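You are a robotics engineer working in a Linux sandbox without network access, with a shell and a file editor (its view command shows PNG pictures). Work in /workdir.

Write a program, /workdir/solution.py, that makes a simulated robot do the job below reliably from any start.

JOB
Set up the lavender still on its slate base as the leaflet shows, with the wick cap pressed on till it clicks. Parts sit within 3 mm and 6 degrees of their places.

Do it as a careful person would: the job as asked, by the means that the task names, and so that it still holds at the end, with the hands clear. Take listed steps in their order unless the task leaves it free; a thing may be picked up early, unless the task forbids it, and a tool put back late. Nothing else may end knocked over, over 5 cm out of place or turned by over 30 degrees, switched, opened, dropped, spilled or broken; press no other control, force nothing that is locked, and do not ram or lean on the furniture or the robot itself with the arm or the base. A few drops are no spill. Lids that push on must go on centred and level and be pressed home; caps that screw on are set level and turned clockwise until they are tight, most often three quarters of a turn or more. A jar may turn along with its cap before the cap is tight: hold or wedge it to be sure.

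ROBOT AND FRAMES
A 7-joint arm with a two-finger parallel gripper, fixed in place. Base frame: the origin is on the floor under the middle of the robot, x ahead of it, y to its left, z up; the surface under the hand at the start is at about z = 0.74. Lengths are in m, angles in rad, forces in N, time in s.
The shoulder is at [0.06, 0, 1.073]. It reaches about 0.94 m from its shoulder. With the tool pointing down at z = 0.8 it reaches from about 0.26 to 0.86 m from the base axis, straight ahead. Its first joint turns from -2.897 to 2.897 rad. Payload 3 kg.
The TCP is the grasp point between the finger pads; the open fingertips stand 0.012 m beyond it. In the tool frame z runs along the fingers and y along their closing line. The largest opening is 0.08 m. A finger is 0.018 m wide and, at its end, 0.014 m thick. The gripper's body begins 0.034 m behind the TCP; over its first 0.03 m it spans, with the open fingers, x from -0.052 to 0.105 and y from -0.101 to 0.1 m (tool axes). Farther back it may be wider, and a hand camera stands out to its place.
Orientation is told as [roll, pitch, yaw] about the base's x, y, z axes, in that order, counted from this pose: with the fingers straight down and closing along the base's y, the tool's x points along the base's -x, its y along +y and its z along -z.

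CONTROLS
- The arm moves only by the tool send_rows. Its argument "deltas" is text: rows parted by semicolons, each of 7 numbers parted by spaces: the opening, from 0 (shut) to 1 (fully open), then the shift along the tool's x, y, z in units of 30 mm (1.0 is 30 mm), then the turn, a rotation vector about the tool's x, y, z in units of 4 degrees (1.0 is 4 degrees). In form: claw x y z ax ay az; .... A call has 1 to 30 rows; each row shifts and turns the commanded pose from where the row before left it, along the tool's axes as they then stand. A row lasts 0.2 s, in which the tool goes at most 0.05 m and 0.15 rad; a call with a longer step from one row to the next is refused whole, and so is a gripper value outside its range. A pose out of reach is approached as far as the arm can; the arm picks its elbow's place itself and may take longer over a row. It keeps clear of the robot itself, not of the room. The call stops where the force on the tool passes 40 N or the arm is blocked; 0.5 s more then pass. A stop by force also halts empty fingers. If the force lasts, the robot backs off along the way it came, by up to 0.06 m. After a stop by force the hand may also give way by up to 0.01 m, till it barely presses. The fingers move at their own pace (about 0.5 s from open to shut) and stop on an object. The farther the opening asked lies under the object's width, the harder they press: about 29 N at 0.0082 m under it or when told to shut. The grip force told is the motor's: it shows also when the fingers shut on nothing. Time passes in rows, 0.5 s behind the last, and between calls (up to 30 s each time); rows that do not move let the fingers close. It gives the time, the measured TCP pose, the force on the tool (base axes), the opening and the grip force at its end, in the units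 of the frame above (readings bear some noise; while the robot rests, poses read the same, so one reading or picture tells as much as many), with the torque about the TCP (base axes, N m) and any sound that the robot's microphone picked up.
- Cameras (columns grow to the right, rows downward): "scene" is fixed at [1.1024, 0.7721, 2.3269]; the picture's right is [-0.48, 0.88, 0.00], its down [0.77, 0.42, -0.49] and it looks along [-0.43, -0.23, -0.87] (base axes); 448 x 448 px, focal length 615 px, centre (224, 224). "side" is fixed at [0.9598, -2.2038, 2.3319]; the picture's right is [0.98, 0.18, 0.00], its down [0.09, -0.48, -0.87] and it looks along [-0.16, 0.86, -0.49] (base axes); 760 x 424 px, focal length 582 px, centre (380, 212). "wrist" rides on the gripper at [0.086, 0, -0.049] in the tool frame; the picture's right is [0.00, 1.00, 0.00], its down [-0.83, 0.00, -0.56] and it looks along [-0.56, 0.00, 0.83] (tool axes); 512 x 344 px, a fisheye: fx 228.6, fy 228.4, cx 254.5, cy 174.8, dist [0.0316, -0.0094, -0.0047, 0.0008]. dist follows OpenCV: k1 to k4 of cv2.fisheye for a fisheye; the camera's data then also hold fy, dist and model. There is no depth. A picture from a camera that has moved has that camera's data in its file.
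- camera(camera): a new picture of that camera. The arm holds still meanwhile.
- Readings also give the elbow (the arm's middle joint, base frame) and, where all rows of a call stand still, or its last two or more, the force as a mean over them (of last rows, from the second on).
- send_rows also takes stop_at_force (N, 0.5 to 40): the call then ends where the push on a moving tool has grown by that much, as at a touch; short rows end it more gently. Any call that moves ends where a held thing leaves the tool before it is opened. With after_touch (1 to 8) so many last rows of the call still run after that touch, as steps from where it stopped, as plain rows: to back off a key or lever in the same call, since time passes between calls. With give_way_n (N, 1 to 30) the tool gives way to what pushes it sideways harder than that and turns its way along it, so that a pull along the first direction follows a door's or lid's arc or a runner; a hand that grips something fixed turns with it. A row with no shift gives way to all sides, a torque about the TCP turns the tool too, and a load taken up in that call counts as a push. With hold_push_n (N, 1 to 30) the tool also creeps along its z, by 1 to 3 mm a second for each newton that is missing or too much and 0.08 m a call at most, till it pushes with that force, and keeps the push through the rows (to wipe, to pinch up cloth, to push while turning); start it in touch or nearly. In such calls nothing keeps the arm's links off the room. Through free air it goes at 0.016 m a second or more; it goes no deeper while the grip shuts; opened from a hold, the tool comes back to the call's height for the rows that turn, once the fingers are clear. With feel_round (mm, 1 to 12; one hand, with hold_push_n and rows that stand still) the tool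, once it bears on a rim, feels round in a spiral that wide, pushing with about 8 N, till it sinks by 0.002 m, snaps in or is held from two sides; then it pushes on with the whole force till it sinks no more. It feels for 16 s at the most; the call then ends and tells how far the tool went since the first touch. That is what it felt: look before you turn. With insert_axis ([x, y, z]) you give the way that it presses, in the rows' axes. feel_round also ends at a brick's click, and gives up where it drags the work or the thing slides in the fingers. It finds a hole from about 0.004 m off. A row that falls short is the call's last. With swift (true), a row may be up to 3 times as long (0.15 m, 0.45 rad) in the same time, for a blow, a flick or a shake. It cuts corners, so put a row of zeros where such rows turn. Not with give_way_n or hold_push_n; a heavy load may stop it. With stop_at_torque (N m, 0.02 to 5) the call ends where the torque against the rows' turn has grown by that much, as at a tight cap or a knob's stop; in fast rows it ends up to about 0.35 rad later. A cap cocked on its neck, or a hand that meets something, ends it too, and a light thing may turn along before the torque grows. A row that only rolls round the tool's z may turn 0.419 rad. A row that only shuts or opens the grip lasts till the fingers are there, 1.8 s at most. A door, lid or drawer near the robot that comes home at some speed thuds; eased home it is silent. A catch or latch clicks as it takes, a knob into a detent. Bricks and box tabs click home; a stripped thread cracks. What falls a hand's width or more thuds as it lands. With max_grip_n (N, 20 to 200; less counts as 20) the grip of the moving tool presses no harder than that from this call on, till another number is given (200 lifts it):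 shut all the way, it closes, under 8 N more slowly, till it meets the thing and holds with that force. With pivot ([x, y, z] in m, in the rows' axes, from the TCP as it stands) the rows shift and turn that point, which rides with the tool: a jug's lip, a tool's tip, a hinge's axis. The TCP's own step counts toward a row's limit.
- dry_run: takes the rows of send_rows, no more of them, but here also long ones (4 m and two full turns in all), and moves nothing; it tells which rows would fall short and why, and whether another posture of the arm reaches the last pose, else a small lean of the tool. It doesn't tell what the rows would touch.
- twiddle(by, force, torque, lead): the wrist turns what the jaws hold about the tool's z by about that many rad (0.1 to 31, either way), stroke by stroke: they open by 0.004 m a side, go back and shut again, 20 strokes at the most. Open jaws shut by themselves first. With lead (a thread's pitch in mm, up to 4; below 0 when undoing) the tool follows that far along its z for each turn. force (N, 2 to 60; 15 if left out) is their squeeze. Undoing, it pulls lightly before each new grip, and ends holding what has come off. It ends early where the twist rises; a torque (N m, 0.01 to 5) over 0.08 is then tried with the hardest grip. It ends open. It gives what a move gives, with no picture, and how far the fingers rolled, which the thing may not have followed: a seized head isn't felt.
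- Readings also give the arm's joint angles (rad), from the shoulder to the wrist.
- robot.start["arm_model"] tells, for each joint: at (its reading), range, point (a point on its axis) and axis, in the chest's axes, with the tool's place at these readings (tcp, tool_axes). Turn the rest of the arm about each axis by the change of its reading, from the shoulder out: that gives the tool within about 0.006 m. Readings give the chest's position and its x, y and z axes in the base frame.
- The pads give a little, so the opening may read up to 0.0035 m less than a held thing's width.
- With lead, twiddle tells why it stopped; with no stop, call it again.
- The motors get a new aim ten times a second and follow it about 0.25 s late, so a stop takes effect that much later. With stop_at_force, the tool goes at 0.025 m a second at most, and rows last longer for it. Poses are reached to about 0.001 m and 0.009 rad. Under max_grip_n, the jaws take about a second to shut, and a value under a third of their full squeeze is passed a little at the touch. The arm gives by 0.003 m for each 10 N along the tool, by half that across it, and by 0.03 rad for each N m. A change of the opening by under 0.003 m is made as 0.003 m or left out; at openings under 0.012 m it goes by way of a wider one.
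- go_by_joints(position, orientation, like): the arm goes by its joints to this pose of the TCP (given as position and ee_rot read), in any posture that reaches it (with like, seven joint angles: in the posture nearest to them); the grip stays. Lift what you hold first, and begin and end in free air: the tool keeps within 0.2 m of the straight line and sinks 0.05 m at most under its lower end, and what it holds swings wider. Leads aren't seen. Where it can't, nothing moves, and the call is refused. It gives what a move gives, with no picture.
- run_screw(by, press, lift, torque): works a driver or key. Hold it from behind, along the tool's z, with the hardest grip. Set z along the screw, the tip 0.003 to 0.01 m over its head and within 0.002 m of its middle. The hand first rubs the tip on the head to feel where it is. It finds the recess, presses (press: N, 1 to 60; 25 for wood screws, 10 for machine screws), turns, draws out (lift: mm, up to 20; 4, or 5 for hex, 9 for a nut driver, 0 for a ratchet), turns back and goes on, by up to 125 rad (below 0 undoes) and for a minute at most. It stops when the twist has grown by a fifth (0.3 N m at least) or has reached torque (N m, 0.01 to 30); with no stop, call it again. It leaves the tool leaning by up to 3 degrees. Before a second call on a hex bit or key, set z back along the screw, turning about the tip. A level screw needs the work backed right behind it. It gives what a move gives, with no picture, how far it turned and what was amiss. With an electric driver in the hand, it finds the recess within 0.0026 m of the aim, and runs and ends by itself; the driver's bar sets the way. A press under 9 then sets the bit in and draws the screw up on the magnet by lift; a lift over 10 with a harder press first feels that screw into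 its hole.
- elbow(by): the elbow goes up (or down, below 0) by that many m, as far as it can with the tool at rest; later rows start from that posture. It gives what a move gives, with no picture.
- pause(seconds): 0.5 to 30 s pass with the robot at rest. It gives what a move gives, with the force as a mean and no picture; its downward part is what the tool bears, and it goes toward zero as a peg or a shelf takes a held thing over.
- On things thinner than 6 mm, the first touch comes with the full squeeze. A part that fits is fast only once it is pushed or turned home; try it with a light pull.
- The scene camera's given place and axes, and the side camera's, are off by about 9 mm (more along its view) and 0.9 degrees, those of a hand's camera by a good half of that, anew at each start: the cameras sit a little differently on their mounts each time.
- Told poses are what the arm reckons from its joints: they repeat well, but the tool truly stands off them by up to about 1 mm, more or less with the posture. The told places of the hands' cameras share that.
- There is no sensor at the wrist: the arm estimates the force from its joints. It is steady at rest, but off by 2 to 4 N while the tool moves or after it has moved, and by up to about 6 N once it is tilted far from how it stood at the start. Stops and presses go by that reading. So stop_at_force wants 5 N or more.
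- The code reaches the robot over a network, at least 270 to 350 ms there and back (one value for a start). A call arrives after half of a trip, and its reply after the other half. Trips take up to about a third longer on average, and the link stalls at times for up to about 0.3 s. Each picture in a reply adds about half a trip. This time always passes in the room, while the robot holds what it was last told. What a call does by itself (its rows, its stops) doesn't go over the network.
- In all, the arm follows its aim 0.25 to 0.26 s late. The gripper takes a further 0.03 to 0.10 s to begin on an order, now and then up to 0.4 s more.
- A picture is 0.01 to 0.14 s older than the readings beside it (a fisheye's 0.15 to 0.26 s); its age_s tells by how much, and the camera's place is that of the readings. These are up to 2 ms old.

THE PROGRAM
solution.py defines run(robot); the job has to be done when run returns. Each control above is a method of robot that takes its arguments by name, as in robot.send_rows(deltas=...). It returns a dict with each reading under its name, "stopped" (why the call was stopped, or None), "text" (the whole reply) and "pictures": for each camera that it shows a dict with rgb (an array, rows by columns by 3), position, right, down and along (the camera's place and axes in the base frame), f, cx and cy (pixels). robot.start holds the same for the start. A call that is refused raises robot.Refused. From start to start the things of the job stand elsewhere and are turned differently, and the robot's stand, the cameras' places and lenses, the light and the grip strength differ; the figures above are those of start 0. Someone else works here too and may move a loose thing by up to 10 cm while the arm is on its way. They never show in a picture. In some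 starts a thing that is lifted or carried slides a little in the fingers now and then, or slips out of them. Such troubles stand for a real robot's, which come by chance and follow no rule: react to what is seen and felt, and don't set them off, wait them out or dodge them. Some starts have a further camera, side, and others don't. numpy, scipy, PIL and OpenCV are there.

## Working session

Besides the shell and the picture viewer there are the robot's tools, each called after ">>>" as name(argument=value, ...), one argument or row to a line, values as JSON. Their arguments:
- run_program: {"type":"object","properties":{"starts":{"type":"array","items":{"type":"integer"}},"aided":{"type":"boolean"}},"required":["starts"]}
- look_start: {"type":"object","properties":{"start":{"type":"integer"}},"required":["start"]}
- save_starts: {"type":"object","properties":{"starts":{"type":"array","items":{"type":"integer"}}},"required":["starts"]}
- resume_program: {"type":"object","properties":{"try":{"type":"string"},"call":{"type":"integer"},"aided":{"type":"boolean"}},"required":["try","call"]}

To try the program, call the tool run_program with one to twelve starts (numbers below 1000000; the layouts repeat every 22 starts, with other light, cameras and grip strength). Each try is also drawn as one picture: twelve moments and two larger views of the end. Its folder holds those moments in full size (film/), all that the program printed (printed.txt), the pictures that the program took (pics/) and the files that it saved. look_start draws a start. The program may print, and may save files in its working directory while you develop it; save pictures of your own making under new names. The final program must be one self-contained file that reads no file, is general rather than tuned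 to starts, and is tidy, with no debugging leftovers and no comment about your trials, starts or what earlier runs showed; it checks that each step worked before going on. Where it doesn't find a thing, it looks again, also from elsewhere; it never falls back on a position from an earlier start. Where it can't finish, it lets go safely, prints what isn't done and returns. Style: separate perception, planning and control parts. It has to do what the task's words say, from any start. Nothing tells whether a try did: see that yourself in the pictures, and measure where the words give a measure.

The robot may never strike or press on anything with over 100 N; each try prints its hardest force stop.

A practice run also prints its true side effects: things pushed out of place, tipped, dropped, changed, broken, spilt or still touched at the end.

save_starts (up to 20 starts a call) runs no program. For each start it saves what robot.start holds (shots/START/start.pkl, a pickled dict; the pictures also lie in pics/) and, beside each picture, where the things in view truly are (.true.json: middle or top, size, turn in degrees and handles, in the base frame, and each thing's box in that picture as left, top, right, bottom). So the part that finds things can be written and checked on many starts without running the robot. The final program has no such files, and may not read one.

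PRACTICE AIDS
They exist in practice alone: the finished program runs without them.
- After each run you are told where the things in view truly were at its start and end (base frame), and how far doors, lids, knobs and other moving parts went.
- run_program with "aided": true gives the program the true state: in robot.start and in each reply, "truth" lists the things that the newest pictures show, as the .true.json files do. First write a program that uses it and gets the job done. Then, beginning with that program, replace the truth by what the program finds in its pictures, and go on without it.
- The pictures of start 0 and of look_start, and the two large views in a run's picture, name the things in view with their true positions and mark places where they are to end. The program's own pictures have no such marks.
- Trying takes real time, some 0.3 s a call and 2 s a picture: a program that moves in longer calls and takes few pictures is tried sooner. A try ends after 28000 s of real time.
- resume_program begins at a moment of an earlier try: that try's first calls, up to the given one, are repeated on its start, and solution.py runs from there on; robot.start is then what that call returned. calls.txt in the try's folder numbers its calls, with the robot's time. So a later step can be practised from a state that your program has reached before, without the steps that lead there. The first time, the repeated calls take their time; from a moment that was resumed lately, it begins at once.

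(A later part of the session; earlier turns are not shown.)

```bash
cd /workdir/dev; cat src/c1_see.py src/c2_cal.py src/c3_find.py
```

```text
# ======================================================================================
# Perception
# ======================================================================================

class View:
    """A picture of the hand camera, with the tool's pose and the opening at that time."""

    def __init__(self, picture, tool, opening, mount):
        self.tool, self.opening = tool, opening
        self.camera = tool @ mount
        self.focal = np.array([picture["f"], picture.get("fy", picture["f"])])
        self.centre = np.array([picture["cx"], picture["cy"]])
        self.distortion = np.r_[picture["dist"][::-1], 1]
        self.rgb = cv2.GaussianBlur(np.asarray(picture["rgb"], np.float32), (0, 0), 0.6)
        self.size = np.array(self.rgb.shape[1::-1])
        dx, dy = (cv2.Sobel(self.rgb, -1, *order, scale=1 / 8) for order in ((1, 0), (0, 1)))
        tensor = np.stack([dx * dx - dy * dy, 2 * dx * dy], -1).sum(2)
        power = (dx * dx + dy * dy).sum(2)
        self.grain = max(np.sqrt(np.percentile(power[40:240, 100:400], 20)), 1.0)
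        self.ridges = tensor / (power[..., None] + (4 * self.grain) ** 2)

    @property
    def eye(self):
        return self.camera[:3, 3]

    def project(self, points, camera=None):
        local = apply(inverse(self.camera if camera is None else camera), points)
        off_axis = np.maximum(np.hypot(local[..., 0], local[..., 1]), 1e-9)
        angle = np.minimum(np.arctan2(off_axis, local[..., 2]), 1.6)
        scale = angle * np.polyval(self.distortion, angle ** 2) / off_axis
        return self.centre + self.focal * local[..., :2] * scale[..., None]

    def shows(self, pixels):
        """Which pixels lie in the picture, inside the lens's circle and off the palm, which
        curves into the lower corners."""
        inside = np.all((pixels > 3) & (pixels < self.size - 4), -1)
        inside &= pixels[..., 1] < self.size[1] - 5 - (pixels[..., 0] - self.centre[0]) ** 2 / 750
        return inside & (np.linalg.norm(pixels - self.centre, axis=-1) < LENS_CIRCLE)

    def sees(self, points, bodies):
        """Which points neither these bodies nor the fingers hide."""
        seen = self.shows(self.project(points))
        for body in [*bodies, *fingers(self.tool, self.opening)]:
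            seen[seen] = ~body.blocks(points[seen], unit(self.eye - points[seen]))
        return seen


def sample(image, pixels, smooth=cv2.INTER_LINEAR):
    """The image's values at an array of (column, row) places."""
    places = pixels.reshape(-1, 2).astype(np.float32)
    count = len(places)
    places = np.resize(places, (count // 4096 + 1, min(4096, count + 1), 2))
    values = cv2.remap(image, places, None, smooth, borderMode=cv2.BORDER_REPLICATE)
    channels = image.shape[2:]
    return values.reshape(-1, *channels)[:count].reshape(*pixels.shape[:-1], *channels)


class Outline:
    """The edges of a body that a view should show, in the body's own frame."""

    def __init__(self, view, body, others=(), cell=1.5):
        self.view = view
        eye = apply(inverse(body.frame), view.eye)
        points, across = body.shape.edges(eye)
        placed = apply(body.frame, points)
        seen = np.flatnonzero(view.sees(placed, [body, *others]))
        seen = seen[thinned(view.project(placed[seen]), cell)]
        self.points, self.across = points[seen], across[seen]
        self.pixels = view.project(placed[seen])
        self.normals = unit(view.project(apply(body.frame, self.points + 1e-4 * self.across))
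                            - self.pixels)
        rays = unit(self.points - eye)
        covered = [body.shape.blocks(self.points + side * 1.3 * MM * self.across - 0.2 * rays, rays)
                   for side in (1, -1)]
        self.outer = covered[0] != covered[1]
        self.weights = np.where(self.outer, 1.0, 0.5)

    def agreement(self, pixels):
        """How well the picture's edges run along the outline, were it at these pixels."""
        x, y = self.normals.T
        ridges = sample(self.view.ridges, pixels)
        return (ridges[..., 0] * (x * x - y * y) + ridges[..., 1] * 2 * x * y) @ self.weights

    def measure(self, frame, reach):
        """For each point: how far (px) the picture's nearest edge lies from it, and how
        clear that edge is (0 to 1)."""
        pixels = self.view.project(apply(frame, self.points))
        offsets = np.arange(-reach - 0.75, reach + 1, 0.5)
        colours = sample(self.view.rgb, pixels[:, None] + offsets[:, None] * self.normals[:, None],
                         cv2.INTER_CUBIC)
        slope = np.linalg.norm(np.diff(colours, axis=1), axis=2) / 0.5
        before, middle, after = slope[:, :-2], slope[:, 1:-1], slope[:, 2:]
        places = offsets[1:-2] + 0.25
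        peaks = middle * ((middle >= before) & (middle > after))
        best = np.argmax(np.sqrt(peaks) * np.exp(-(places / reach) ** 2), 1)
        before, peak, after = np.array([before, peaks, after])[:, np.arange(len(best)), best]
        fine = 0.25 * (after - before) / np.maximum(2 * peak - before - after, 1e-6)
        clarity = peak ** 2 / (peak ** 2 + (4 * self.view.grain) ** 2)
        return places[best] + np.clip(fine, -0.25, 0.25), clarity


def pixel_rates(outline, body):
    """How the outline's pixels move with each of the six changes of `Body.moved`."""
    here = outline.view.project(apply(body.frame, outline.points))
    return np.stack([outline.view.project(apply(body.moved(change).frame, outline.points)) - here
                     for change in 1e-4 * np.eye(6)], -1) / 1e-4


def shifts_within(reach, step, rise=0.0):
    marks = np.arange(-reach, reach + step / 2, step)
    heights = np.linspace(-rise, rise, 1 + 2 * int(np.ceil(rise / step / 2)))
    shifts = grid(marks, marks, heights).reshape(-1, 3)
    return shifts[np.linalg.norm(shifts[:, :2], axis=1) < reach + step / 2]


def search(body, views, shifts, others=()):
    """The one of these shifts at which the pictures' edges agree best with the body."""
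    score, weight = np.zeros(len(shifts)), 1e-6
    for view in views:
        outline = Outline(view, body, others, cell=3)
        if len(outline.points):
            points = apply(body.frame, outline.points)
            score += outline.agreement(view.project(points + shifts[:, None]))
            weight += outline.weights.sum()
    best = score.argmax()
    return Body(body.shape, shifted(body.frame, shifts[best])), score[best] / weight


def refine(body, views, leeway, others=(), reaches=(3, 2, 1.5, 1.5)):
    """Moves the body, within the leeway of the six changes, onto the pictures' edges.
    Gives it back with the share of its outer edges that the pictures show."""
    start, change, leeway = body, np.zeros(6), np.asarray(leeway, float)
    for round_, reach in enumerate(reaches):
        if round_ % 2 == 0:
            outlines = [Outline(view, body, others) for view in views]
            outlines = [outline for outline in outlines if len(outline.points)]
            if not outlines:
                return start, 0.0
        rates = np.concatenate([np.einsum("pi,pik->pk", o.normals, pixel_rates(o, body))
                                for o in outlines]) * leeway
        misses, clarity = np.concatenate([o.measure(body.frame, reach) for o in outlines], 1)
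        trust = clarity * np.concatenate([o.weights for o in outlines])
        step = np.zeros(6)
        for _ in range(6):
            weights = trust / (1 + ((misses - rates @ step) / (0.3 * reach)) ** 2) ** 2 / 4
            step = np.linalg.solve((rates.T * weights) @ rates + np.eye(6),
                                   (rates.T * weights) @ misses - change)
        change += step
        body = start.moved(change * leeway)
    outer = np.concatenate([o.outer for o in outlines])
    shown = clarity * (np.abs(misses - rates @ step) < 0.9)
    return body, shown[outer].sum() / max(outer.sum(), 20)


def calibrate(views, slate):
    """Fits the camera's mount to the slate's holes as these views show them. Gives the
    mount, the slate, and how far (px) the views still disagree."""
    holes = (HOLES + [0, 0, 18.3]) * MM
    sightings = []
    for view in views:
        guess, _ = search(slate, [view], shifts_within(12 * MM, MM, rise=6 * MM))
        fitted, shown = refine(guess, [view], [5 * MM] * 3 + [0.02] * 3,
                               reaches=(4, 3, 2, 1.5, 1.5))
        points = apply(fitted.frame, holes)
        seen = view.sees(points, []) & (shown > 0.4)
        sightings.append((view, holes[seen], view.project(points[seen])))

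    def misses(unknown):
        mount = CAMERA_MOUNT @ pose(unknown[:3], unknown[3:6])
        frame = upright(unknown[6:9], unknown[9])
        errors = [view.project(apply(frame, points), view.tool @ mount) - pixels
                  for view, points, pixels in sightings]
        return np.r_[np.concatenate(errors).ravel(), unknown[:6] * 20]

    start = np.r_[np.zeros(6), slate.frame[:3, 3], yaw_of(slate.frame)]
    fit = least_squares(misses, start, x_scale=MM, loss="soft_l1", f_scale=0.5)
    spread = fit.fun.std() if len(fit.fun) > 40 else np.inf
    return (CAMERA_MOUNT @ pose(fit.x[:3], fit.x[3:6]),
            Body(SLATE, upright(fit.x[6:9], fit.x[9])), spread)


# Brightness, red over green and green over blue (logarithms, counted from the table top's)
# of each colour: their usual values and their spreads.
COLOURS = {
    "copper": ((-1.2, 0.78, 0.42), (0.8, 0.28, 0.28)),
    "brass": ((-1.1, 0.28, 0.82), (0.6, 0.14, 0.28)),
    "purple": ((-0.8, 0.22, -0.92), (0.5, 0.14, 0.22)),
    "black": ((-2.3, 0.07, -0.03), (0.6, 0.16, 0.22)),
    "grey": ((-0.4, -0.11, -0.22), (0.7, 0.07, 0.09)),
    "wood": ((-0.8, 0.18, 0.21), (0.45, 0.07, 0.09)),
    "table": ((-0.1, 0.00, 0.00), (0.45, 0.035, 0.04)),
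}


# Qualities of a fit: enough to search no further, to go by, to keep believing in a thing,
# to look closer.
CERTAIN, SURE, PLAUSIBLE, WORTH_A_LOOK = 0.58, 0.4, 0.3, 0.18


def tint(rgb):
    """The cubic term undoes the camera's flattening of highlights."""
    levels = np.log(np.maximum(rgb, 0) + 8) + 0.55 * (rgb / 255) ** 3
    red, green, blue = np.moveaxis(levels, -1, 0)
    return np.stack([green, red - green, green - blue], -1)


def table_tint(views):
    """The tint of the table top, as the commonest one in the middle of the pictures."""
    tints = np.concatenate([tint(view.rgb[60:230:4, 150:360:4]).reshape(-1, 3) for view in views])
    tints = tints[tints[:, 0] > np.percentile(tints[:, 0], 40)]
    middle = np.median(tints, 0)
    for width in (0.2, 0.1, 0.06, 0.06):
        middle = np.median(tints[np.linalg.norm((tints - middle)[:, 1:], axis=1) < width], 0)
    return middle


def colour_odds(view, table):
    """For each colour, an image of how likely (0 to 255) each pixel is to show it."""
    tints = tint(view.rgb) - table
    odds = {name: np.exp(-0.5 * (((tints - usual) / spread) ** 2).sum(-1)) / np.prod(spread)
            for name, (usual, spread) in COLOURS.items()}
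    total = sum(odds.values()) + 0.1
    return {name: (255 * value / total).astype(np.uint8) for name, value in odds.items()}


def colour_share(body, views, others=()):
    """How far the body has its own colours in the pictures, and the table round it not."""
    shape, inside, outside = body.shape, [np.zeros(1)], [np.zeros(1)]
    points, colours = apply(body.frame, shape.points[shape.sparse]), shape.colours[shape.sparse]
    normals = shape.normals[shape.sparse] @ body.frame[:3, :3].T
    round_it = body.footprint + 8 * MM * unit((body.footprint - body.middle) * [1, 1, 0])
    for view in views:
        seen = np.sum(normals * unit(view.eye - points), 1) > 0.4
        seen[seen] = view.sees(points[seen], [body, *others])
        for colour in set(colours[seen]):
            pixels = view.project(points[seen & (colours == colour)])
            inside.append(sample(view.odds[colour], pixels) / 255)
        bare = view.sees(round_it, [])
        for other in (body, *others):
            bare &= ~other.blocks(np.tile(view.eye, (len(bare), 1)), unit(round_it - view.eye))
        pixels = view.project(round_it[bare])
        outside.append(sample(view.odds[shape.solids[0].colour], pixels) / 255)
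    return np.concatenate(inside).mean() * (1 - np.concatenate(outside).mean())


def unexplained(view, bodies):
    """The view with the colours toned down where these bodies account for them. A grey
    body doesn't account for what is much brighter than most of it. The leaflet is printed
    with pictures of the parts, so it accounts for any colour."""
    brightness = tint(view.rgb)[..., 0]
    explained = {name: np.zeros(brightness.shape, bool) for name in COLOURS}
    for body in bodies:
        points = apply(body.frame, body.shape.points)
        pixels = view.project(points)
        for colour in set(body.shape.colours):
            chosen = view.shows(pixels) & (body.shape.colours == colour)
            if not chosen.any():
                continue
            spots = np.ones(brightness.shape, np.uint8)
            spots[tuple(pixels[chosen, ::-1].astype(int).T)] = 0
            distance = np.linalg.norm(points[chosen] - view.eye, axis=1).mean()
            radius = 1.5 + 0.8 * body.shape.spacing * view.focal[0] / distance
            covered = cv2.distanceTransform(spots, cv2.DIST_L2, 3) < radius
            if colour == "grey" and body.shape is not LEAFLET:
                covered &= brightness < np.median(brightness[covered]) + 0.35
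            for name in COLOURS if body.shape is LEAFLET else [colour]:
                explained[name] |= covered
    rest = copy.copy(view)
    rest.odds = {name: np.where(explained[name], odds // 3, odds)
                 for name, odds in view.odds.items()}
    return rest


class ColourVolume:
    """The space over a stretch of the table, with the colours that the views agree on."""

    CELL, LAYER, LAYERS = 4 * MM, 8 * MM, 16

    def __init__(self, views, middle, reach, level):
        self.level, self.matches = level, {}
        self.places = grid(*(np.arange(at - reach, at + reach, self.CELL) for at in middle[:2]))
        layers = [self.layer(views, level + self.LAYER * (index + 0.5))
                  for index in range(self.LAYERS)]
        self.colours = dict(zip(COLOURS, zip(*layers)))

    def layer(self, views, height):
        cells = np.insert(self.places, 2, height, axis=2)
        votes, voters = 0, 0.3
        for view in views:
            pixels = view.project(cells)
            seen = view.shows(pixels) & (pixels[..., 1] < FINGER_ROW)
            votes += seen * np.array([sample(view.odds[name], pixels) for name in COLOURS], "f4")
            voters += seen
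        return (votes / 255 / voters).astype(np.float32) ** 2

    def match(self, probes, yaw):
        """Over the stretch: how well a thing's colours fill it and end at its skin."""
        score = np.zeros(self.places.shape[:2], np.float32)
        for (points, colours), weight in zip(probes, (1.0, -0.8)):
            for point, colour in zip(apply(spin(yaw), points), colours):
                index = np.clip(int(point[2] / self.LAYER), 0, self.LAYERS - 1)
                shift = np.c_[np.eye(2), -np.rint(point[1::-1] / self.CELL)]
                score += weight / len(points) * cv2.warpAffine(
                    self.colours[colour][index], shift, score.shape[::-1], flags=cv2.INTER_NEAREST)
        return score

    def peaks(self, model, yaws):
        """The likeliest frames for a body that is given as it would rest at the origin."""
        probes, score, best_yaw = model.probes(), -1, 0
        for yaw in yaws:
            match = self.match(probes, yaw)
            score, best_yaw = np.maximum(score, match), np.where(match > score, yaw, best_yaw)
        near_table = ndimage.uniform_filter(self.colours["table"][0], 60) > 0.1
        peaks = (score == ndimage.maximum_filter(score, 7)) & (score > 0.01) & near_table
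        order = np.argsort(-score[peaks])[:200]
        return [upright((*place, self.level), yaw) @ model.frame
                for place, yaw in zip(self.places[peaks][order], best_yaw[peaks][order])]

    def candidates(self, model, count, taken, yaws=None):
        """The likeliest bodies of this model that keep clear of the taken ones."""
        key = model.shape, model.frame.tobytes()
        if key not in self.matches:
            period, radius = turning(model)
            every = np.arange(0, period + 1e-6, 8 * MM / radius)
            self.matches[key] = self.peaks(model, every if yaws is None else yaws)
        bodies = (Body(model.shape, frame) for frame in self.matches[key])
        return list(itertools.islice((body for body in bodies if has_room(body, taken)), count))


def turning(body):
    """After what turn about the vertical the body looks the same, and how far out it reaches."""
    if np.linalg.norm(body.frame[:2, 2]) < 0.01:
        return body.shape.period, body.shape.radius
    return np.pi * (2 - body.shape.reversible), body.shape.extent


def laid_out(shape):
    return Body(shape, upright(FOOT_HEIGHTS.get(shape, 0.0) * UP))


def has_room(body, others):
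    """Whether the body is within the arm's reach and has its bit of table to itself."""
    if not 0.2 < np.linalg.norm(body.middle[:2]) < 1.05:
        return False
    inner = 0.6 * body.footprint + 0.4 * body.middle
    return not any(other.covers(inner).any() for other in others)


def nearest_views(views, body, count):
    """The views that show the body largest."""
    showing = [view for view in views if view.sees(body.middle[None], [])[0]]
    return sorted(showing, key=lambda view: np.linalg.norm(view.eye - body.middle))[:count]


def around(frame, bodies):
    """The bodies that may hide something at this pose from a camera above it."""
    return [body for body in bodies if level_gap(body.frame, frame) < body.shape.extent + 0.15]


def settle(body, views, reach, others=(), turn=None):
    """Fits a body that rests within `reach` and `turn` of where it is thought to be. Gives
    it back with the fit's quality (0 to 1)."""
    period, radius = turning(body)
    turn = min(period / 2, 1.5 * reach / radius if turn is None else turn)
    turns = np.linspace(-turn, turn, 1 + 2 * int(turn * radius / (2.5 * MM)))
    shifts = shifts_within(reach, max(reach / 8, MM))
    body, _ = best_of(search(body.moved(angle * np.eye(6)[5]), views, shifts, others)
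                      for angle in turns)
    body, shown = refine(body, views, [5 * MM, 5 * MM, 0, 0, 0, 0.1 * bool(period)], others)
    return body, shown * np.sqrt(colour_share(body, views, others))


def weigh(body, views, others):
    """Fits a body that colours suggest, either way round; it counts less if only one view
    shows it."""
    ways = [body, body.rolled(np.pi * UP)][:1 + (turning(body)[0] > 4)]
    turn = np.pi if body.shape is RING else None
    views = nearest_views(views, body, 3)
    body, quality = best_of(settle(way, views, 8 * MM, others, turn) for way in ways)
    return body, quality * len(nearest_views(views, body, 2)) / 2


def best_of(fits):
    return max(fits, key=lambda fit: fit[1], default=(None, 0.0))


def marks_shown(slate, views):
    """How much brighter the white marks round the slate's holes are than the holes."""
    circle = heading(np.linspace(0, 2 * np.pi, 8, endpoint=False))
    marks = (HOLES[:, None] + 18 * UP + np.array([6, 13])[:, None, None, None] * circle) * MM
    marks = apply(slate.frame, marks)
    inner, outer = np.mean([sample(view.rgb, view.project(marks)).mean((1, 2, 3))
                            for view in views], 0)
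    return inner - outer


def find_slate(volume, views):
    slate, quality = best_of(settle(body, nearest_views(views, body, 2), reach, turn=0.15)
                             for body in volume.candidates(laid_out(SLATE), 3, [])
                             for reach in (16 * MM, 40 * MM, 56 * MM))
    if quality < 0.25:
        return None
    ways = [Body(SLATE, slate.frame @ spin(turn)) for turn in (0, np.pi)]
    return max(ways, key=lambda way: marks_shown(way, nearest_views(views, way, 3)))


def find_leaflet(volume, views, taken):
    """The leaflet leans at the back of the table, facing the robot."""
    facing = np.arange(-1.5, 0, 0.04)
    fits = [(body, 0) for body in volume.candidates(laid_out(LEAFLET), 6, taken, facing)]
    for _ in range(2):
        fits = [settle(body, nearest_views(views, body, 3), 40 * MM, taken, turn=0.12)
                for body, _ in fits]
    leaflet, quality = best_of(fits)
    return leaflet if quality > 0.3 else None


def find_parts(volume, views, wanted, taken):
    """Finds things of the wanted shapes that stand as they are laid out, the surest first,
    each on a spot of its own. Also gives the fits that were too poor to go by."""
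    wanted, found, fits = list(wanted), [], {}
    while True:
        options = []
        for shape in set(wanted):
            count = 3 if shape.period else 12
            for body in volume.candidates(laid_out(shape), count, taken + found):
                key = shape, *body.middle
                if key not in fits:
                    fits[key] = weigh(body, views, taken + found)
                options.append(fits[key])
        options = [fit for fit in options if has_room(fit[0], taken + found)]
        body, quality = best_of(options)
        if quality < SURE:
            return found, options
        body.quality = quality  # DEV
        found.append(body)
        wanted.remove(body.shape)
```

```bash
cd /workdir/dev; cat src/c4_scene.py
```

```text
ON_TABLE = [2 * MM, 2 * MM, 0, 0, 0, 0.005]
IN_SEAT = [2 * MM, 2 * MM, 0.3 * MM, 0.005, 0.005, 0.05]
IN_HAND = [2 * MM, MM, 2 * MM, 0.02, 0.03, 0.04]
ANY_WAY = [4 * MM, 4 * MM, 4 * MM, 0.12, 0.12, 0.12]
SITS_WELL = 0.8
CLOSE_BY = 0.09
FLAT_TOP = 18 * MM


def fit_freely(body, views, others, reach=6 * MM):
    """Fits a body that may have shifted and tilted a little in any way."""
    guess, _ = search(body, views, shifts_within(reach, 1.5 * MM, rise=reach), others)
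    return refine(guess, views, ANY_WAY, others, reaches=(5, 4, 3, 2, 1.5, 1.5))


def trued(body, views, others=()):
    """Only its spoke tells exactly how the coil is turned: it runs along the streaks of light
    and shade that the views show there. Other bodies stay as they are."""
    if body.shape is not COIL:
        return body
    axis = np.linspace(*SPOKE, 70)[8:-18] * MM
    frames = [body.frame @ spin(turn) for turn in np.radians(np.arange(-12, 12.1, 0.5))]
    sharpness = np.zeros(len(frames))
    for view in views:
        seen = view.sees(apply(body.frame, axis + 3.5 * MM * UP), [body, *others])
        for index, frame in enumerate(frames if seen.mean() > 0.5 else []):
            line = apply(frame, axis[seen])
            across = unit(np.cross(line[-1] - line[0], view.eye - line))
            strip = line + np.linspace(-5, 5, 26)[:, None, None] * MM * across
            slopes = np.diff(sample(view.rgb, view.project(strip)), axis=0)
            slopes /= np.hypot(np.linalg.norm(slopes, axis=2, keepdims=True), 12)
            sharpness[index] += np.sum(slopes.mean(1) ** 2)
    if sharpness.max() <= 1.3 * np.median(sharpness):
        return body
    return Body(COIL, frames[sharpness.argmax()])


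def fit_load(load, view):
    """Where the view shows the load, which may have slid or turned between the pads."""
    local = copy.copy(view)
    local.tool, local.camera = np.eye(4), inverse(view.tool) @ view.camera
    down = -upward(view.tool)
    along_pads = grid(np.arange(-9, 9.1, 0.7), [0], np.arange(-4, 12.1, 0.7)).reshape(-1, 3) * MM
    frames = [tip(pitch) @ load.frame for pitch in np.radians([0, -4, 4, -8, 8])]
    if load.shape is RING:
        frames += [load.frame @ spin(turn) for turn in np.radians([-4, -2, 2, 4])]
    guesses = [search(Body(load.shape, frame), [local], along_pads)[0] for frame in frames]
    guesses += [search(load, [local], np.outer(np.arange(*depths, 0.5), down) * MM)[0]
                for depths in ((1.5, 12), (12, 24))]

    def weighed(guess):
        """The fit's merit falls with how unusual such a slide is."""
        body, shown = refine(guess, [local], IN_HAND, reaches=(3, 3, 2, 2, 1.5, 1.5))
        slide = body.frame @ inverse(load.frame)
        shift = slide[:3, 3] / MM
        drop, aside = shift @ down, abs(np.cross(shift, down)[1])
        doubt = (0.03 * (guess is not load) + 0.002 * abs(drop) + 0.02 * max(-drop, 0)
                 + 0.008 * aside + 0.008 * abs(np.degrees(rotvec_of(slide)[1])))
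        return body, 0.6 * shown + 0.4 * search(body, [local], np.zeros((1, 3)))[1] - doubt

    fits = [weighed(guess) for guess in (load, *guesses)]
    body, merit = best_of(fits)  # DEV
    body = trued(best_of(fits)[0], [local])
    dev_note("load", held=load, kept=fits[0][1], merit=merit, slid=body.frame @ inverse(load.frame), most=body.farthest_from(load) * 1000)  # DEV
    return body if body.farthest_from(load) > 1.6 * MM else load


def misfit(frame, place, shape):
    """How far a part is from its place, as a share of what the job allows."""
    off = inverse(place) @ frame
    yaw = wrapped(yaw_of(off), shape.period) if shape.period else 0
    distance = np.linalg.norm(apply(off, shape.middle) - shape.middle)
    return max(distance / (3 * MM), np.hypot(tilt_of(off), yaw) / np.radians(6))


def in_sight(body, views, others):
    """The views that show enough of the body's outline to judge it by."""
    near = [view for view in nearest_views(views, body, 4)
            if np.linalg.norm(view.eye - body.middle) < 0.5]
    return [view for view in near if Outline(view, body, others).outer.sum() > 30]


def rests_of(shape):
    """The shape in each way that it may come to rest, on the table or on something flat."""
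    if shape is LEG:
        standing = [laid_out(LEG).frame]
    else:
        standing = [upright(height * UP) for height in (0, FLAT_TOP) if shape is not PIPE]
    lying = [raised(rest, height) for rest in shape.fallen_rests() for height in (0, FLAT_TOP)]
    return [Body(shape, frame) for frame in standing + lying]


def fit_colours(body, views):
    """Shifts and turns the body in any way till the views show its colours best."""
    shape, random = body.shape, np.random.default_rng(0)
    picks = {colour: random.choice(np.flatnonzero(shape.colours == colour), 60)
             for colour in np.unique(shape.colours)}
    for spread in (1, 0.8, 0.6, 0.4, 0.3, 0.2):
        changes = spread * random.normal(size=(400, 6)) * np.repeat([6 * MM, 0.22], 3)
        frames = np.array([body.moved(change).frame for change in changes])
        scores = np.zeros(len(frames))
        for (colour, pick), view in itertools.product(picks.items(), views):
            points, normals = (vectors[pick] @ frames[:, :3, :3].swapaxes(1, 2)
                               for vectors in (shape.points, shape.normals))
            points += frames[:, None, :3, 3]
            facing = np.sum(normals * unit(view.eye - points), -1) > 0
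            odds = sample(view.odds[colour], view.project(points))
            weight = np.sqrt(np.mean(shape.colours == colour))
            scores += weight * (odds * facing).sum(1) / (facing.sum(1) + 1)
        body = body.moved(changes[np.argsort(-scores)[:12]].mean(0))
    return body


def propped(body, views, others):
    """The best fit near this body that needn't rest flat; it counts a little less."""
    views = nearest_views(views, body, 4)

    def weighed(frame):
        fitted, shown = fit_freely(Body(body.shape, frame), views, others, reach=4 * MM)
        return fitted, shown * np.sqrt(colour_share(fitted, views, others)) - 0.08

    fits = [weighed(body.frame), weighed(fit_colours(body, views).frame)]
    if body.shape in (RING, COIL):
        rolls = np.arange(0.5, body.shape.period, 0.5)
        fits += [weighed(fits[1][0].frame @ spin(roll)) for roll in rolls]
    return best_of(fits + [weighed(best_of(fits)[0].frame @ spin(roll)) for roll in (-0.2, 0, 0.2)])


def mouth_shown(beaker, views):
    """How clearly the beaker is darker inside its rim, where the views look into it."""
    circle = heading(np.linspace(0, 2 * np.pi, 16, endpoint=False))
    marks = apply(beaker.frame, (np.array([18.5, 13])[:, None, None] * circle + 42 * UP) * MM)
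    evidence = 0.0
    for view in nearest_views(views, beaker, 4):
        rim, inside = tint(sample(view.rgb, view.project(marks)))[..., 0].mean(1)
        looking_in = max(unit(view.eye - marks[0, 0]) @ beaker.frame[:3, 2], 0)
        evidence += (rim - inside - 0.12) * looking_in
    return evidence


def right_way_round(beaker, views):
    """The beaker's outline is nearly the same from either end, so its mouth has to tell."""
    flipped = Body(BEAKER, beaker.frame @ turned(np.eye(4), (0, np.pi, 0), BEAKER.middle))
    return max(beaker, flipped, key=lambda way: mouth_shown(way, views))


def is_possible(body, others):
    """The models of the slate and the holders have no holes, so a part may stand in those."""
    return not any(body.runs_into(other) for other in around(body.frame, others)
                   if not (other.shape in (SLATE, RACK, STAND) and tilt_of(body.frame) < 0.15))


def stray_fits(volume, views, shape, others, seeds):
    """Fits for a part that may have fallen or been moved. `seeds` are frames worth trying."""
    flat = [body for body in others if body.shape in (SLATE, RACK)]
    bodies = [Body(shape, frame) for frame in seeds]
    for rest in rests_of(shape):
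        is_raised = rest.footprint[0, 2] > 5 * MM
        bodies += [body for body in volume.candidates(rest, 30, [])
                   if any(base.covers(body.middle[None])[0] for base in flat) == is_raised][:4]
    fits = [weigh(body, views, around(body.frame, others)) for body in bodies]
    fits = [(body, quality * (0.88 if tilt_of(body.frame) > 2.4 else 1)) for body, quality in fits]
    best = []
    for body, quality in sorted(fits, key=lambda fit: -fit[1]):
        if any(np.linalg.norm(body.middle - other.middle) < shape.extent for other, _ in best):
            continue
        options = [(body, quality)]
        if len(best) < 3 and 0.12 < quality < 0.72 and len(nearest_views(views, body, 2)) == 2:
            options.append(propped(body, views, around(body.frame, others)))
        options = [fit for fit in options if is_possible(fit[0], others)]
        if options:
            best.append(best_of(options))
    return [(right_way_round(body, views) if shape is BEAKER else body, quality)
            for body, quality in best]


class Scene:
    """What is known of the things on the table. Placed parts count from the slate."""

    def __init__(self, steps):
        self.steps, self.slate, self.ground = steps, None, None
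        self.fixtures, self.loose, self.placed, self.finished = [], [], {}, set()
        self.rack_holes, self.last_rests = [], defaultdict(list)
        self.leads, self.hunches = [], []

    @property
    def level(self):
        return self.slate.frame[2, 3] if self.slate else TABLE_LEVEL

    def built(self, *without):
        return [Body(part.shape, self.slate.frame @ part.frame)
                for name, part in self.placed.items() if name not in without]

    def bodies(self, *without):
        """All that is known, except these loose bodies and the parts placed in these steps."""
        known = [self.slate, *self.fixtures, *self.loose, *self.built(*without)]
        return [body for body in known if body not in (None, *without)]

    def near(self, frame, *without):
        return around(frame, self.bodies(*without))

    def loose_near(self, body):
        """The loose body that now stands for this one."""
        return min((other for other in self.loose if other.shape is body.shape),
                   key=lambda other: gap(other.frame, body.frame))

    def missing(self):
        """The steps whose parts are neither in their places nor known to lie about."""
        stock, missing = Counter(body.shape for body in self.loose), []
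        for step in self.steps:
            stock[step.shape] -= step.name not in self.placed
            if step.name not in self.placed and stock[step.shape] < 0:
                missing.append(step)
        return missing

    def open_steps(self, shape):
        """The steps for parts of this shape whose places are empty and ready."""
        return [step for step in self.steps if step.shape is shape and step.name not in self.placed
                and all(name in self.placed for name in step.supports)]

    def empty_holders(self, shape):
        """The frames in which a part that can't stand by itself can be put away. The coil's
        socket holds the pipe by its long end, whichever way the other end points."""
        holders = self.rack_holes if shape is LEG else []
        if shape is PIPE:
            holders = [body.frame for body in self.fixtures if body.shape is STAND]
            yaws = yaw_of(self.slate.frame) + np.radians(range(45, 316, 15))
            holders += [upright(body.frame[:3, 3] + 72 * MM * UP, yaw) @ pose(-DROP * MM)
                        for body in self.built() if body.shape is COIL for yaw in yaws]
        return [frame for frame in holders
                if not any(body.stands and gap(body.frame, frame) < 10 * MM for body in self.loose)]

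    def seat(self, step):
        """The step's place, moved along with what it rests on where that stands clearly off."""
        places = {other.name: other.place for other in self.steps}
        offsets = [(self.placed[name].frame - places[name])[:3, 3] * [1, 1, 0]
                   for name in step.supports]
        offset = np.mean(offsets or [np.zeros(3)], 0)
        return shifted(step.place, unit(offset) * max(np.linalg.norm(offset) - 0.7 * MM, 0))

    def aim(self, step):
        """What a placed part is judged against. The cap centres itself on the burner."""
        return self.seat(step) if step.shape is CAP else step.place

    def forget(self, body):
        """Stops counting on a loose body, but keeps its frame as one worth trying."""
        self.loose.remove(body)
        self.last_rests[body.shape].append(body.frame)

    def take_stock(self, views, middle, reach):
        """Brings the loose things up to date with views of a stretch of the table. Tells
        whether everything is accounted for; if not, `leads` holds fits to look at closely."""
        volume = ColourVolume(views, middle, reach, self.level)
        if not self.still_there(self.slate, views):
            slate = find_slate(volume, views)
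            if slate is None:
                return False
            self.slate = slate
        self.fixtures = [body for body in self.fixtures
                         if body.shape is RACK or self.still_there(body, views)]
        if not self.fixture(LEAFLET):
            self.fixtures += filter(None, [find_leaflet(volume, views, [self.slate])])
        for body in [body for body in self.loose if not self.still_there(body, views)]:
            self.forget(body)
        if self.ground is None:
            self.find_laid_out(volume, views)
        else:
            for step in self.missing():
                self.find_stray(step.shape, views, middle, reach)
        wanted = [step.shape for step in self.missing()]
        wanted += [PIPE_IN_STAND] * (PIPE in wanted)
        self.leads = [fit for fit in self.leads if fit[0].shape in wanted and fit[1] > WORTH_A_LOOK
                      and is_possible(fit[0], self.loose)]
        dev_scene(self)  # DEV
        return not wanted

    def inspect_near(self, views, spot):
        """Measures the placed parts near a spot that nothing stands over, from the top down."""
        slate = self.still_there(self.slate, views)
        if slate is None:
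            return
        dev_note("slate2", slate=slate, was=self.slate, most=slate.farthest_from(self.slate) * 1000)  # DEV
        if slate.farthest_from(self.slate) > MM:
            self.slate = slate
        for step in reversed(self.steps):
            if (step.name in self.placed and not self.is_covered(step)
                    and level_gap(self.slate.frame @ step.place, pose(spot)) < 2 * CLOSE_BY):
                self.inspect(step, views)

    def is_covered(self, step):
        """Whether another placed part rests on this one or stands over it."""
        return any(step.name in other.supports
                   or (level_gap(other.place, step.place) < MM
                       and other.place[2, 3] > step.place[2, 3])
                   for other in self.steps if other.name in self.placed)

    def fixture(self, shape):
        return next((body for body in self.fixtures if body.shape is shape), None)

    def still_there(self, body, views):
        """The body as the views show it, if they do. None if they show that it is gone."""
        others = self.bodies(body)
        views = in_sight(body, views, others)
        seen, quality = settle(body, views, 3 * MM, others) if len(views) > 1 else (body, 1.0)
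        if quality < 0.5: dev_note("doubt", shape=_names()[body.shape], body=body, quality=quality)  # DEV
        return seen if quality > PLAUSIBLE else None

    def inspect(self, step, views):
        """Measures a placed part. One that sits badly counts as loose again if it can be
        taken off; one that isn't there counts as missing."""
        part = Body(step.shape, self.slate.frame @ self.placed[step.name].frame)
        others = self.near(part.frame, step.name)
        views = in_sight(part, views, others)
        if len(views) < 2:
            return
        (seated, seated_shown), (free, free_shown) = (refine(part, views, IN_SEAT, others),
                                                      fit_freely(part, views, others))
        seen = trued(free if free_shown > seated_shown + 0.1 else seated, views, others)
        off = misfit(seen.frame, self.slate.frame @ self.aim(step), step.shape)
        dev_note("inspect", name=step.name, seated_shown=seated_shown, free_shown=free_shown, off=off, part=inverse(self.slate.frame @ step.place) @ seen.frame)  # DEV
        if max(seated_shown, free_shown) < 0.25:
            self.unplace(step)
        elif off > (1.0 if step.name in self.finished else SITS_WELL) and not step.drop:
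            self.unplace(step)
            self.loose.append(seen)
        else:
            frame = shifted(part.frame, seen.middle - part.middle)
            self.placed[step.name] = Body(step.shape, inverse(self.slate.frame) @ frame)

    def unplace(self, step):
        del self.placed[step.name]
        self.finished.discard(step.name)

    def set_stand(self, frame):
        self.fixtures = [body for body in self.fixtures if body.shape is not STAND]
        self.fixtures.append(Body(STAND, frame))

    def find_laid_out(self, volume, views):
        """Looks for the parts as they stand at the start."""
        wanted = [PIPE_IN_STAND if step.shape is PIPE else step.shape for step in self.missing()]
        found, doubtful = find_parts(volume, views, wanted, self.bodies())
        self.leads += doubtful
        for body in found:
            if body.shape is PIPE_IN_STAND:
                self.set_stand(body.frame)
                body = Body(PIPE, body.frame)
            self.loose.append(body)
        if not self.missing():
            self.rack_holes = [body.frame for body in self.loose if body.shape is LEG]
            legs = np.array(self.rack_holes)[:, :2, 3]
            x, y = np.linalg.svd(legs - legs.mean(0))[2][0]
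            self.fixtures.append(Body(RACK, upright((*legs.mean(0), self.level), np.arctan2(y, x))))
            self.ground = np.array([body.middle[:2] for body in self.bodies()])

    def find_stray(self, shape, views, middle, reach):
        """Looks for a missing part, wherever and however it lies. Only a good fit near the
        middle of the views is taken; poorer ones there are kept as hunches."""
        known = [body for body in self.bodies() if body.shape is not STAND]
        views = [unexplained(view, known) for view in views]
        volume = ColourVolume(views, middle, reach, self.level)
        seeds = [self.slate.frame @ step.place for step in self.open_steps(shape)]
        seeds += self.last_rests[shape][-3:] + self.rack_holes * (shape is LEG)
        if shape is PIPE:
            for body in find_parts(volume, views, [PIPE_IN_STAND], known)[0]:
                self.set_stand(body.frame)
                seeds.append(body.frame)
        fits = stray_fits(volume, views, shape, self.bodies(), seeds)
        close = [fit for fit in fits if np.linalg.norm(fit[0].middle[:2] - middle[:2]) < CLOSE_BY]
        dev_note("stray", shape=_names()[shape], body=best_of(fits)[0], quality=best_of(fits)[1], close=best_of(close)[1], middle=np.array(middle))  # DEV
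        body, quality = best_of(close)
        if quality > CERTAIN:
            self.accept(body)
        else:
            self.leads += fits
            self.hunches += close

    def accept(self, body):
        """Counts a part that was found as placed if it is in a place of its kind, else as loose."""
        for step in self.open_steps(body.shape):
            off = misfit(body.frame, self.slate.frame @ step.place, body.shape)
            if off < (2 if step.drop else SITS_WELL):
                self.placed[step.name] = Body(body.shape, inverse(self.slate.frame) @ body.frame)
                return
        self.loose.append(body)

    def go_by_hunches(self):
        """Takes the best hunches for the missing parts. Tells whether none is missing then."""
        for step in self.missing():
            body, quality = best_of(fit for fit in self.hunches if fit[0].shape is step.shape
                                    and is_possible(fit[0], self.loose))
            if quality > SURE:
                self.accept(body)
        return not self.missing()
```

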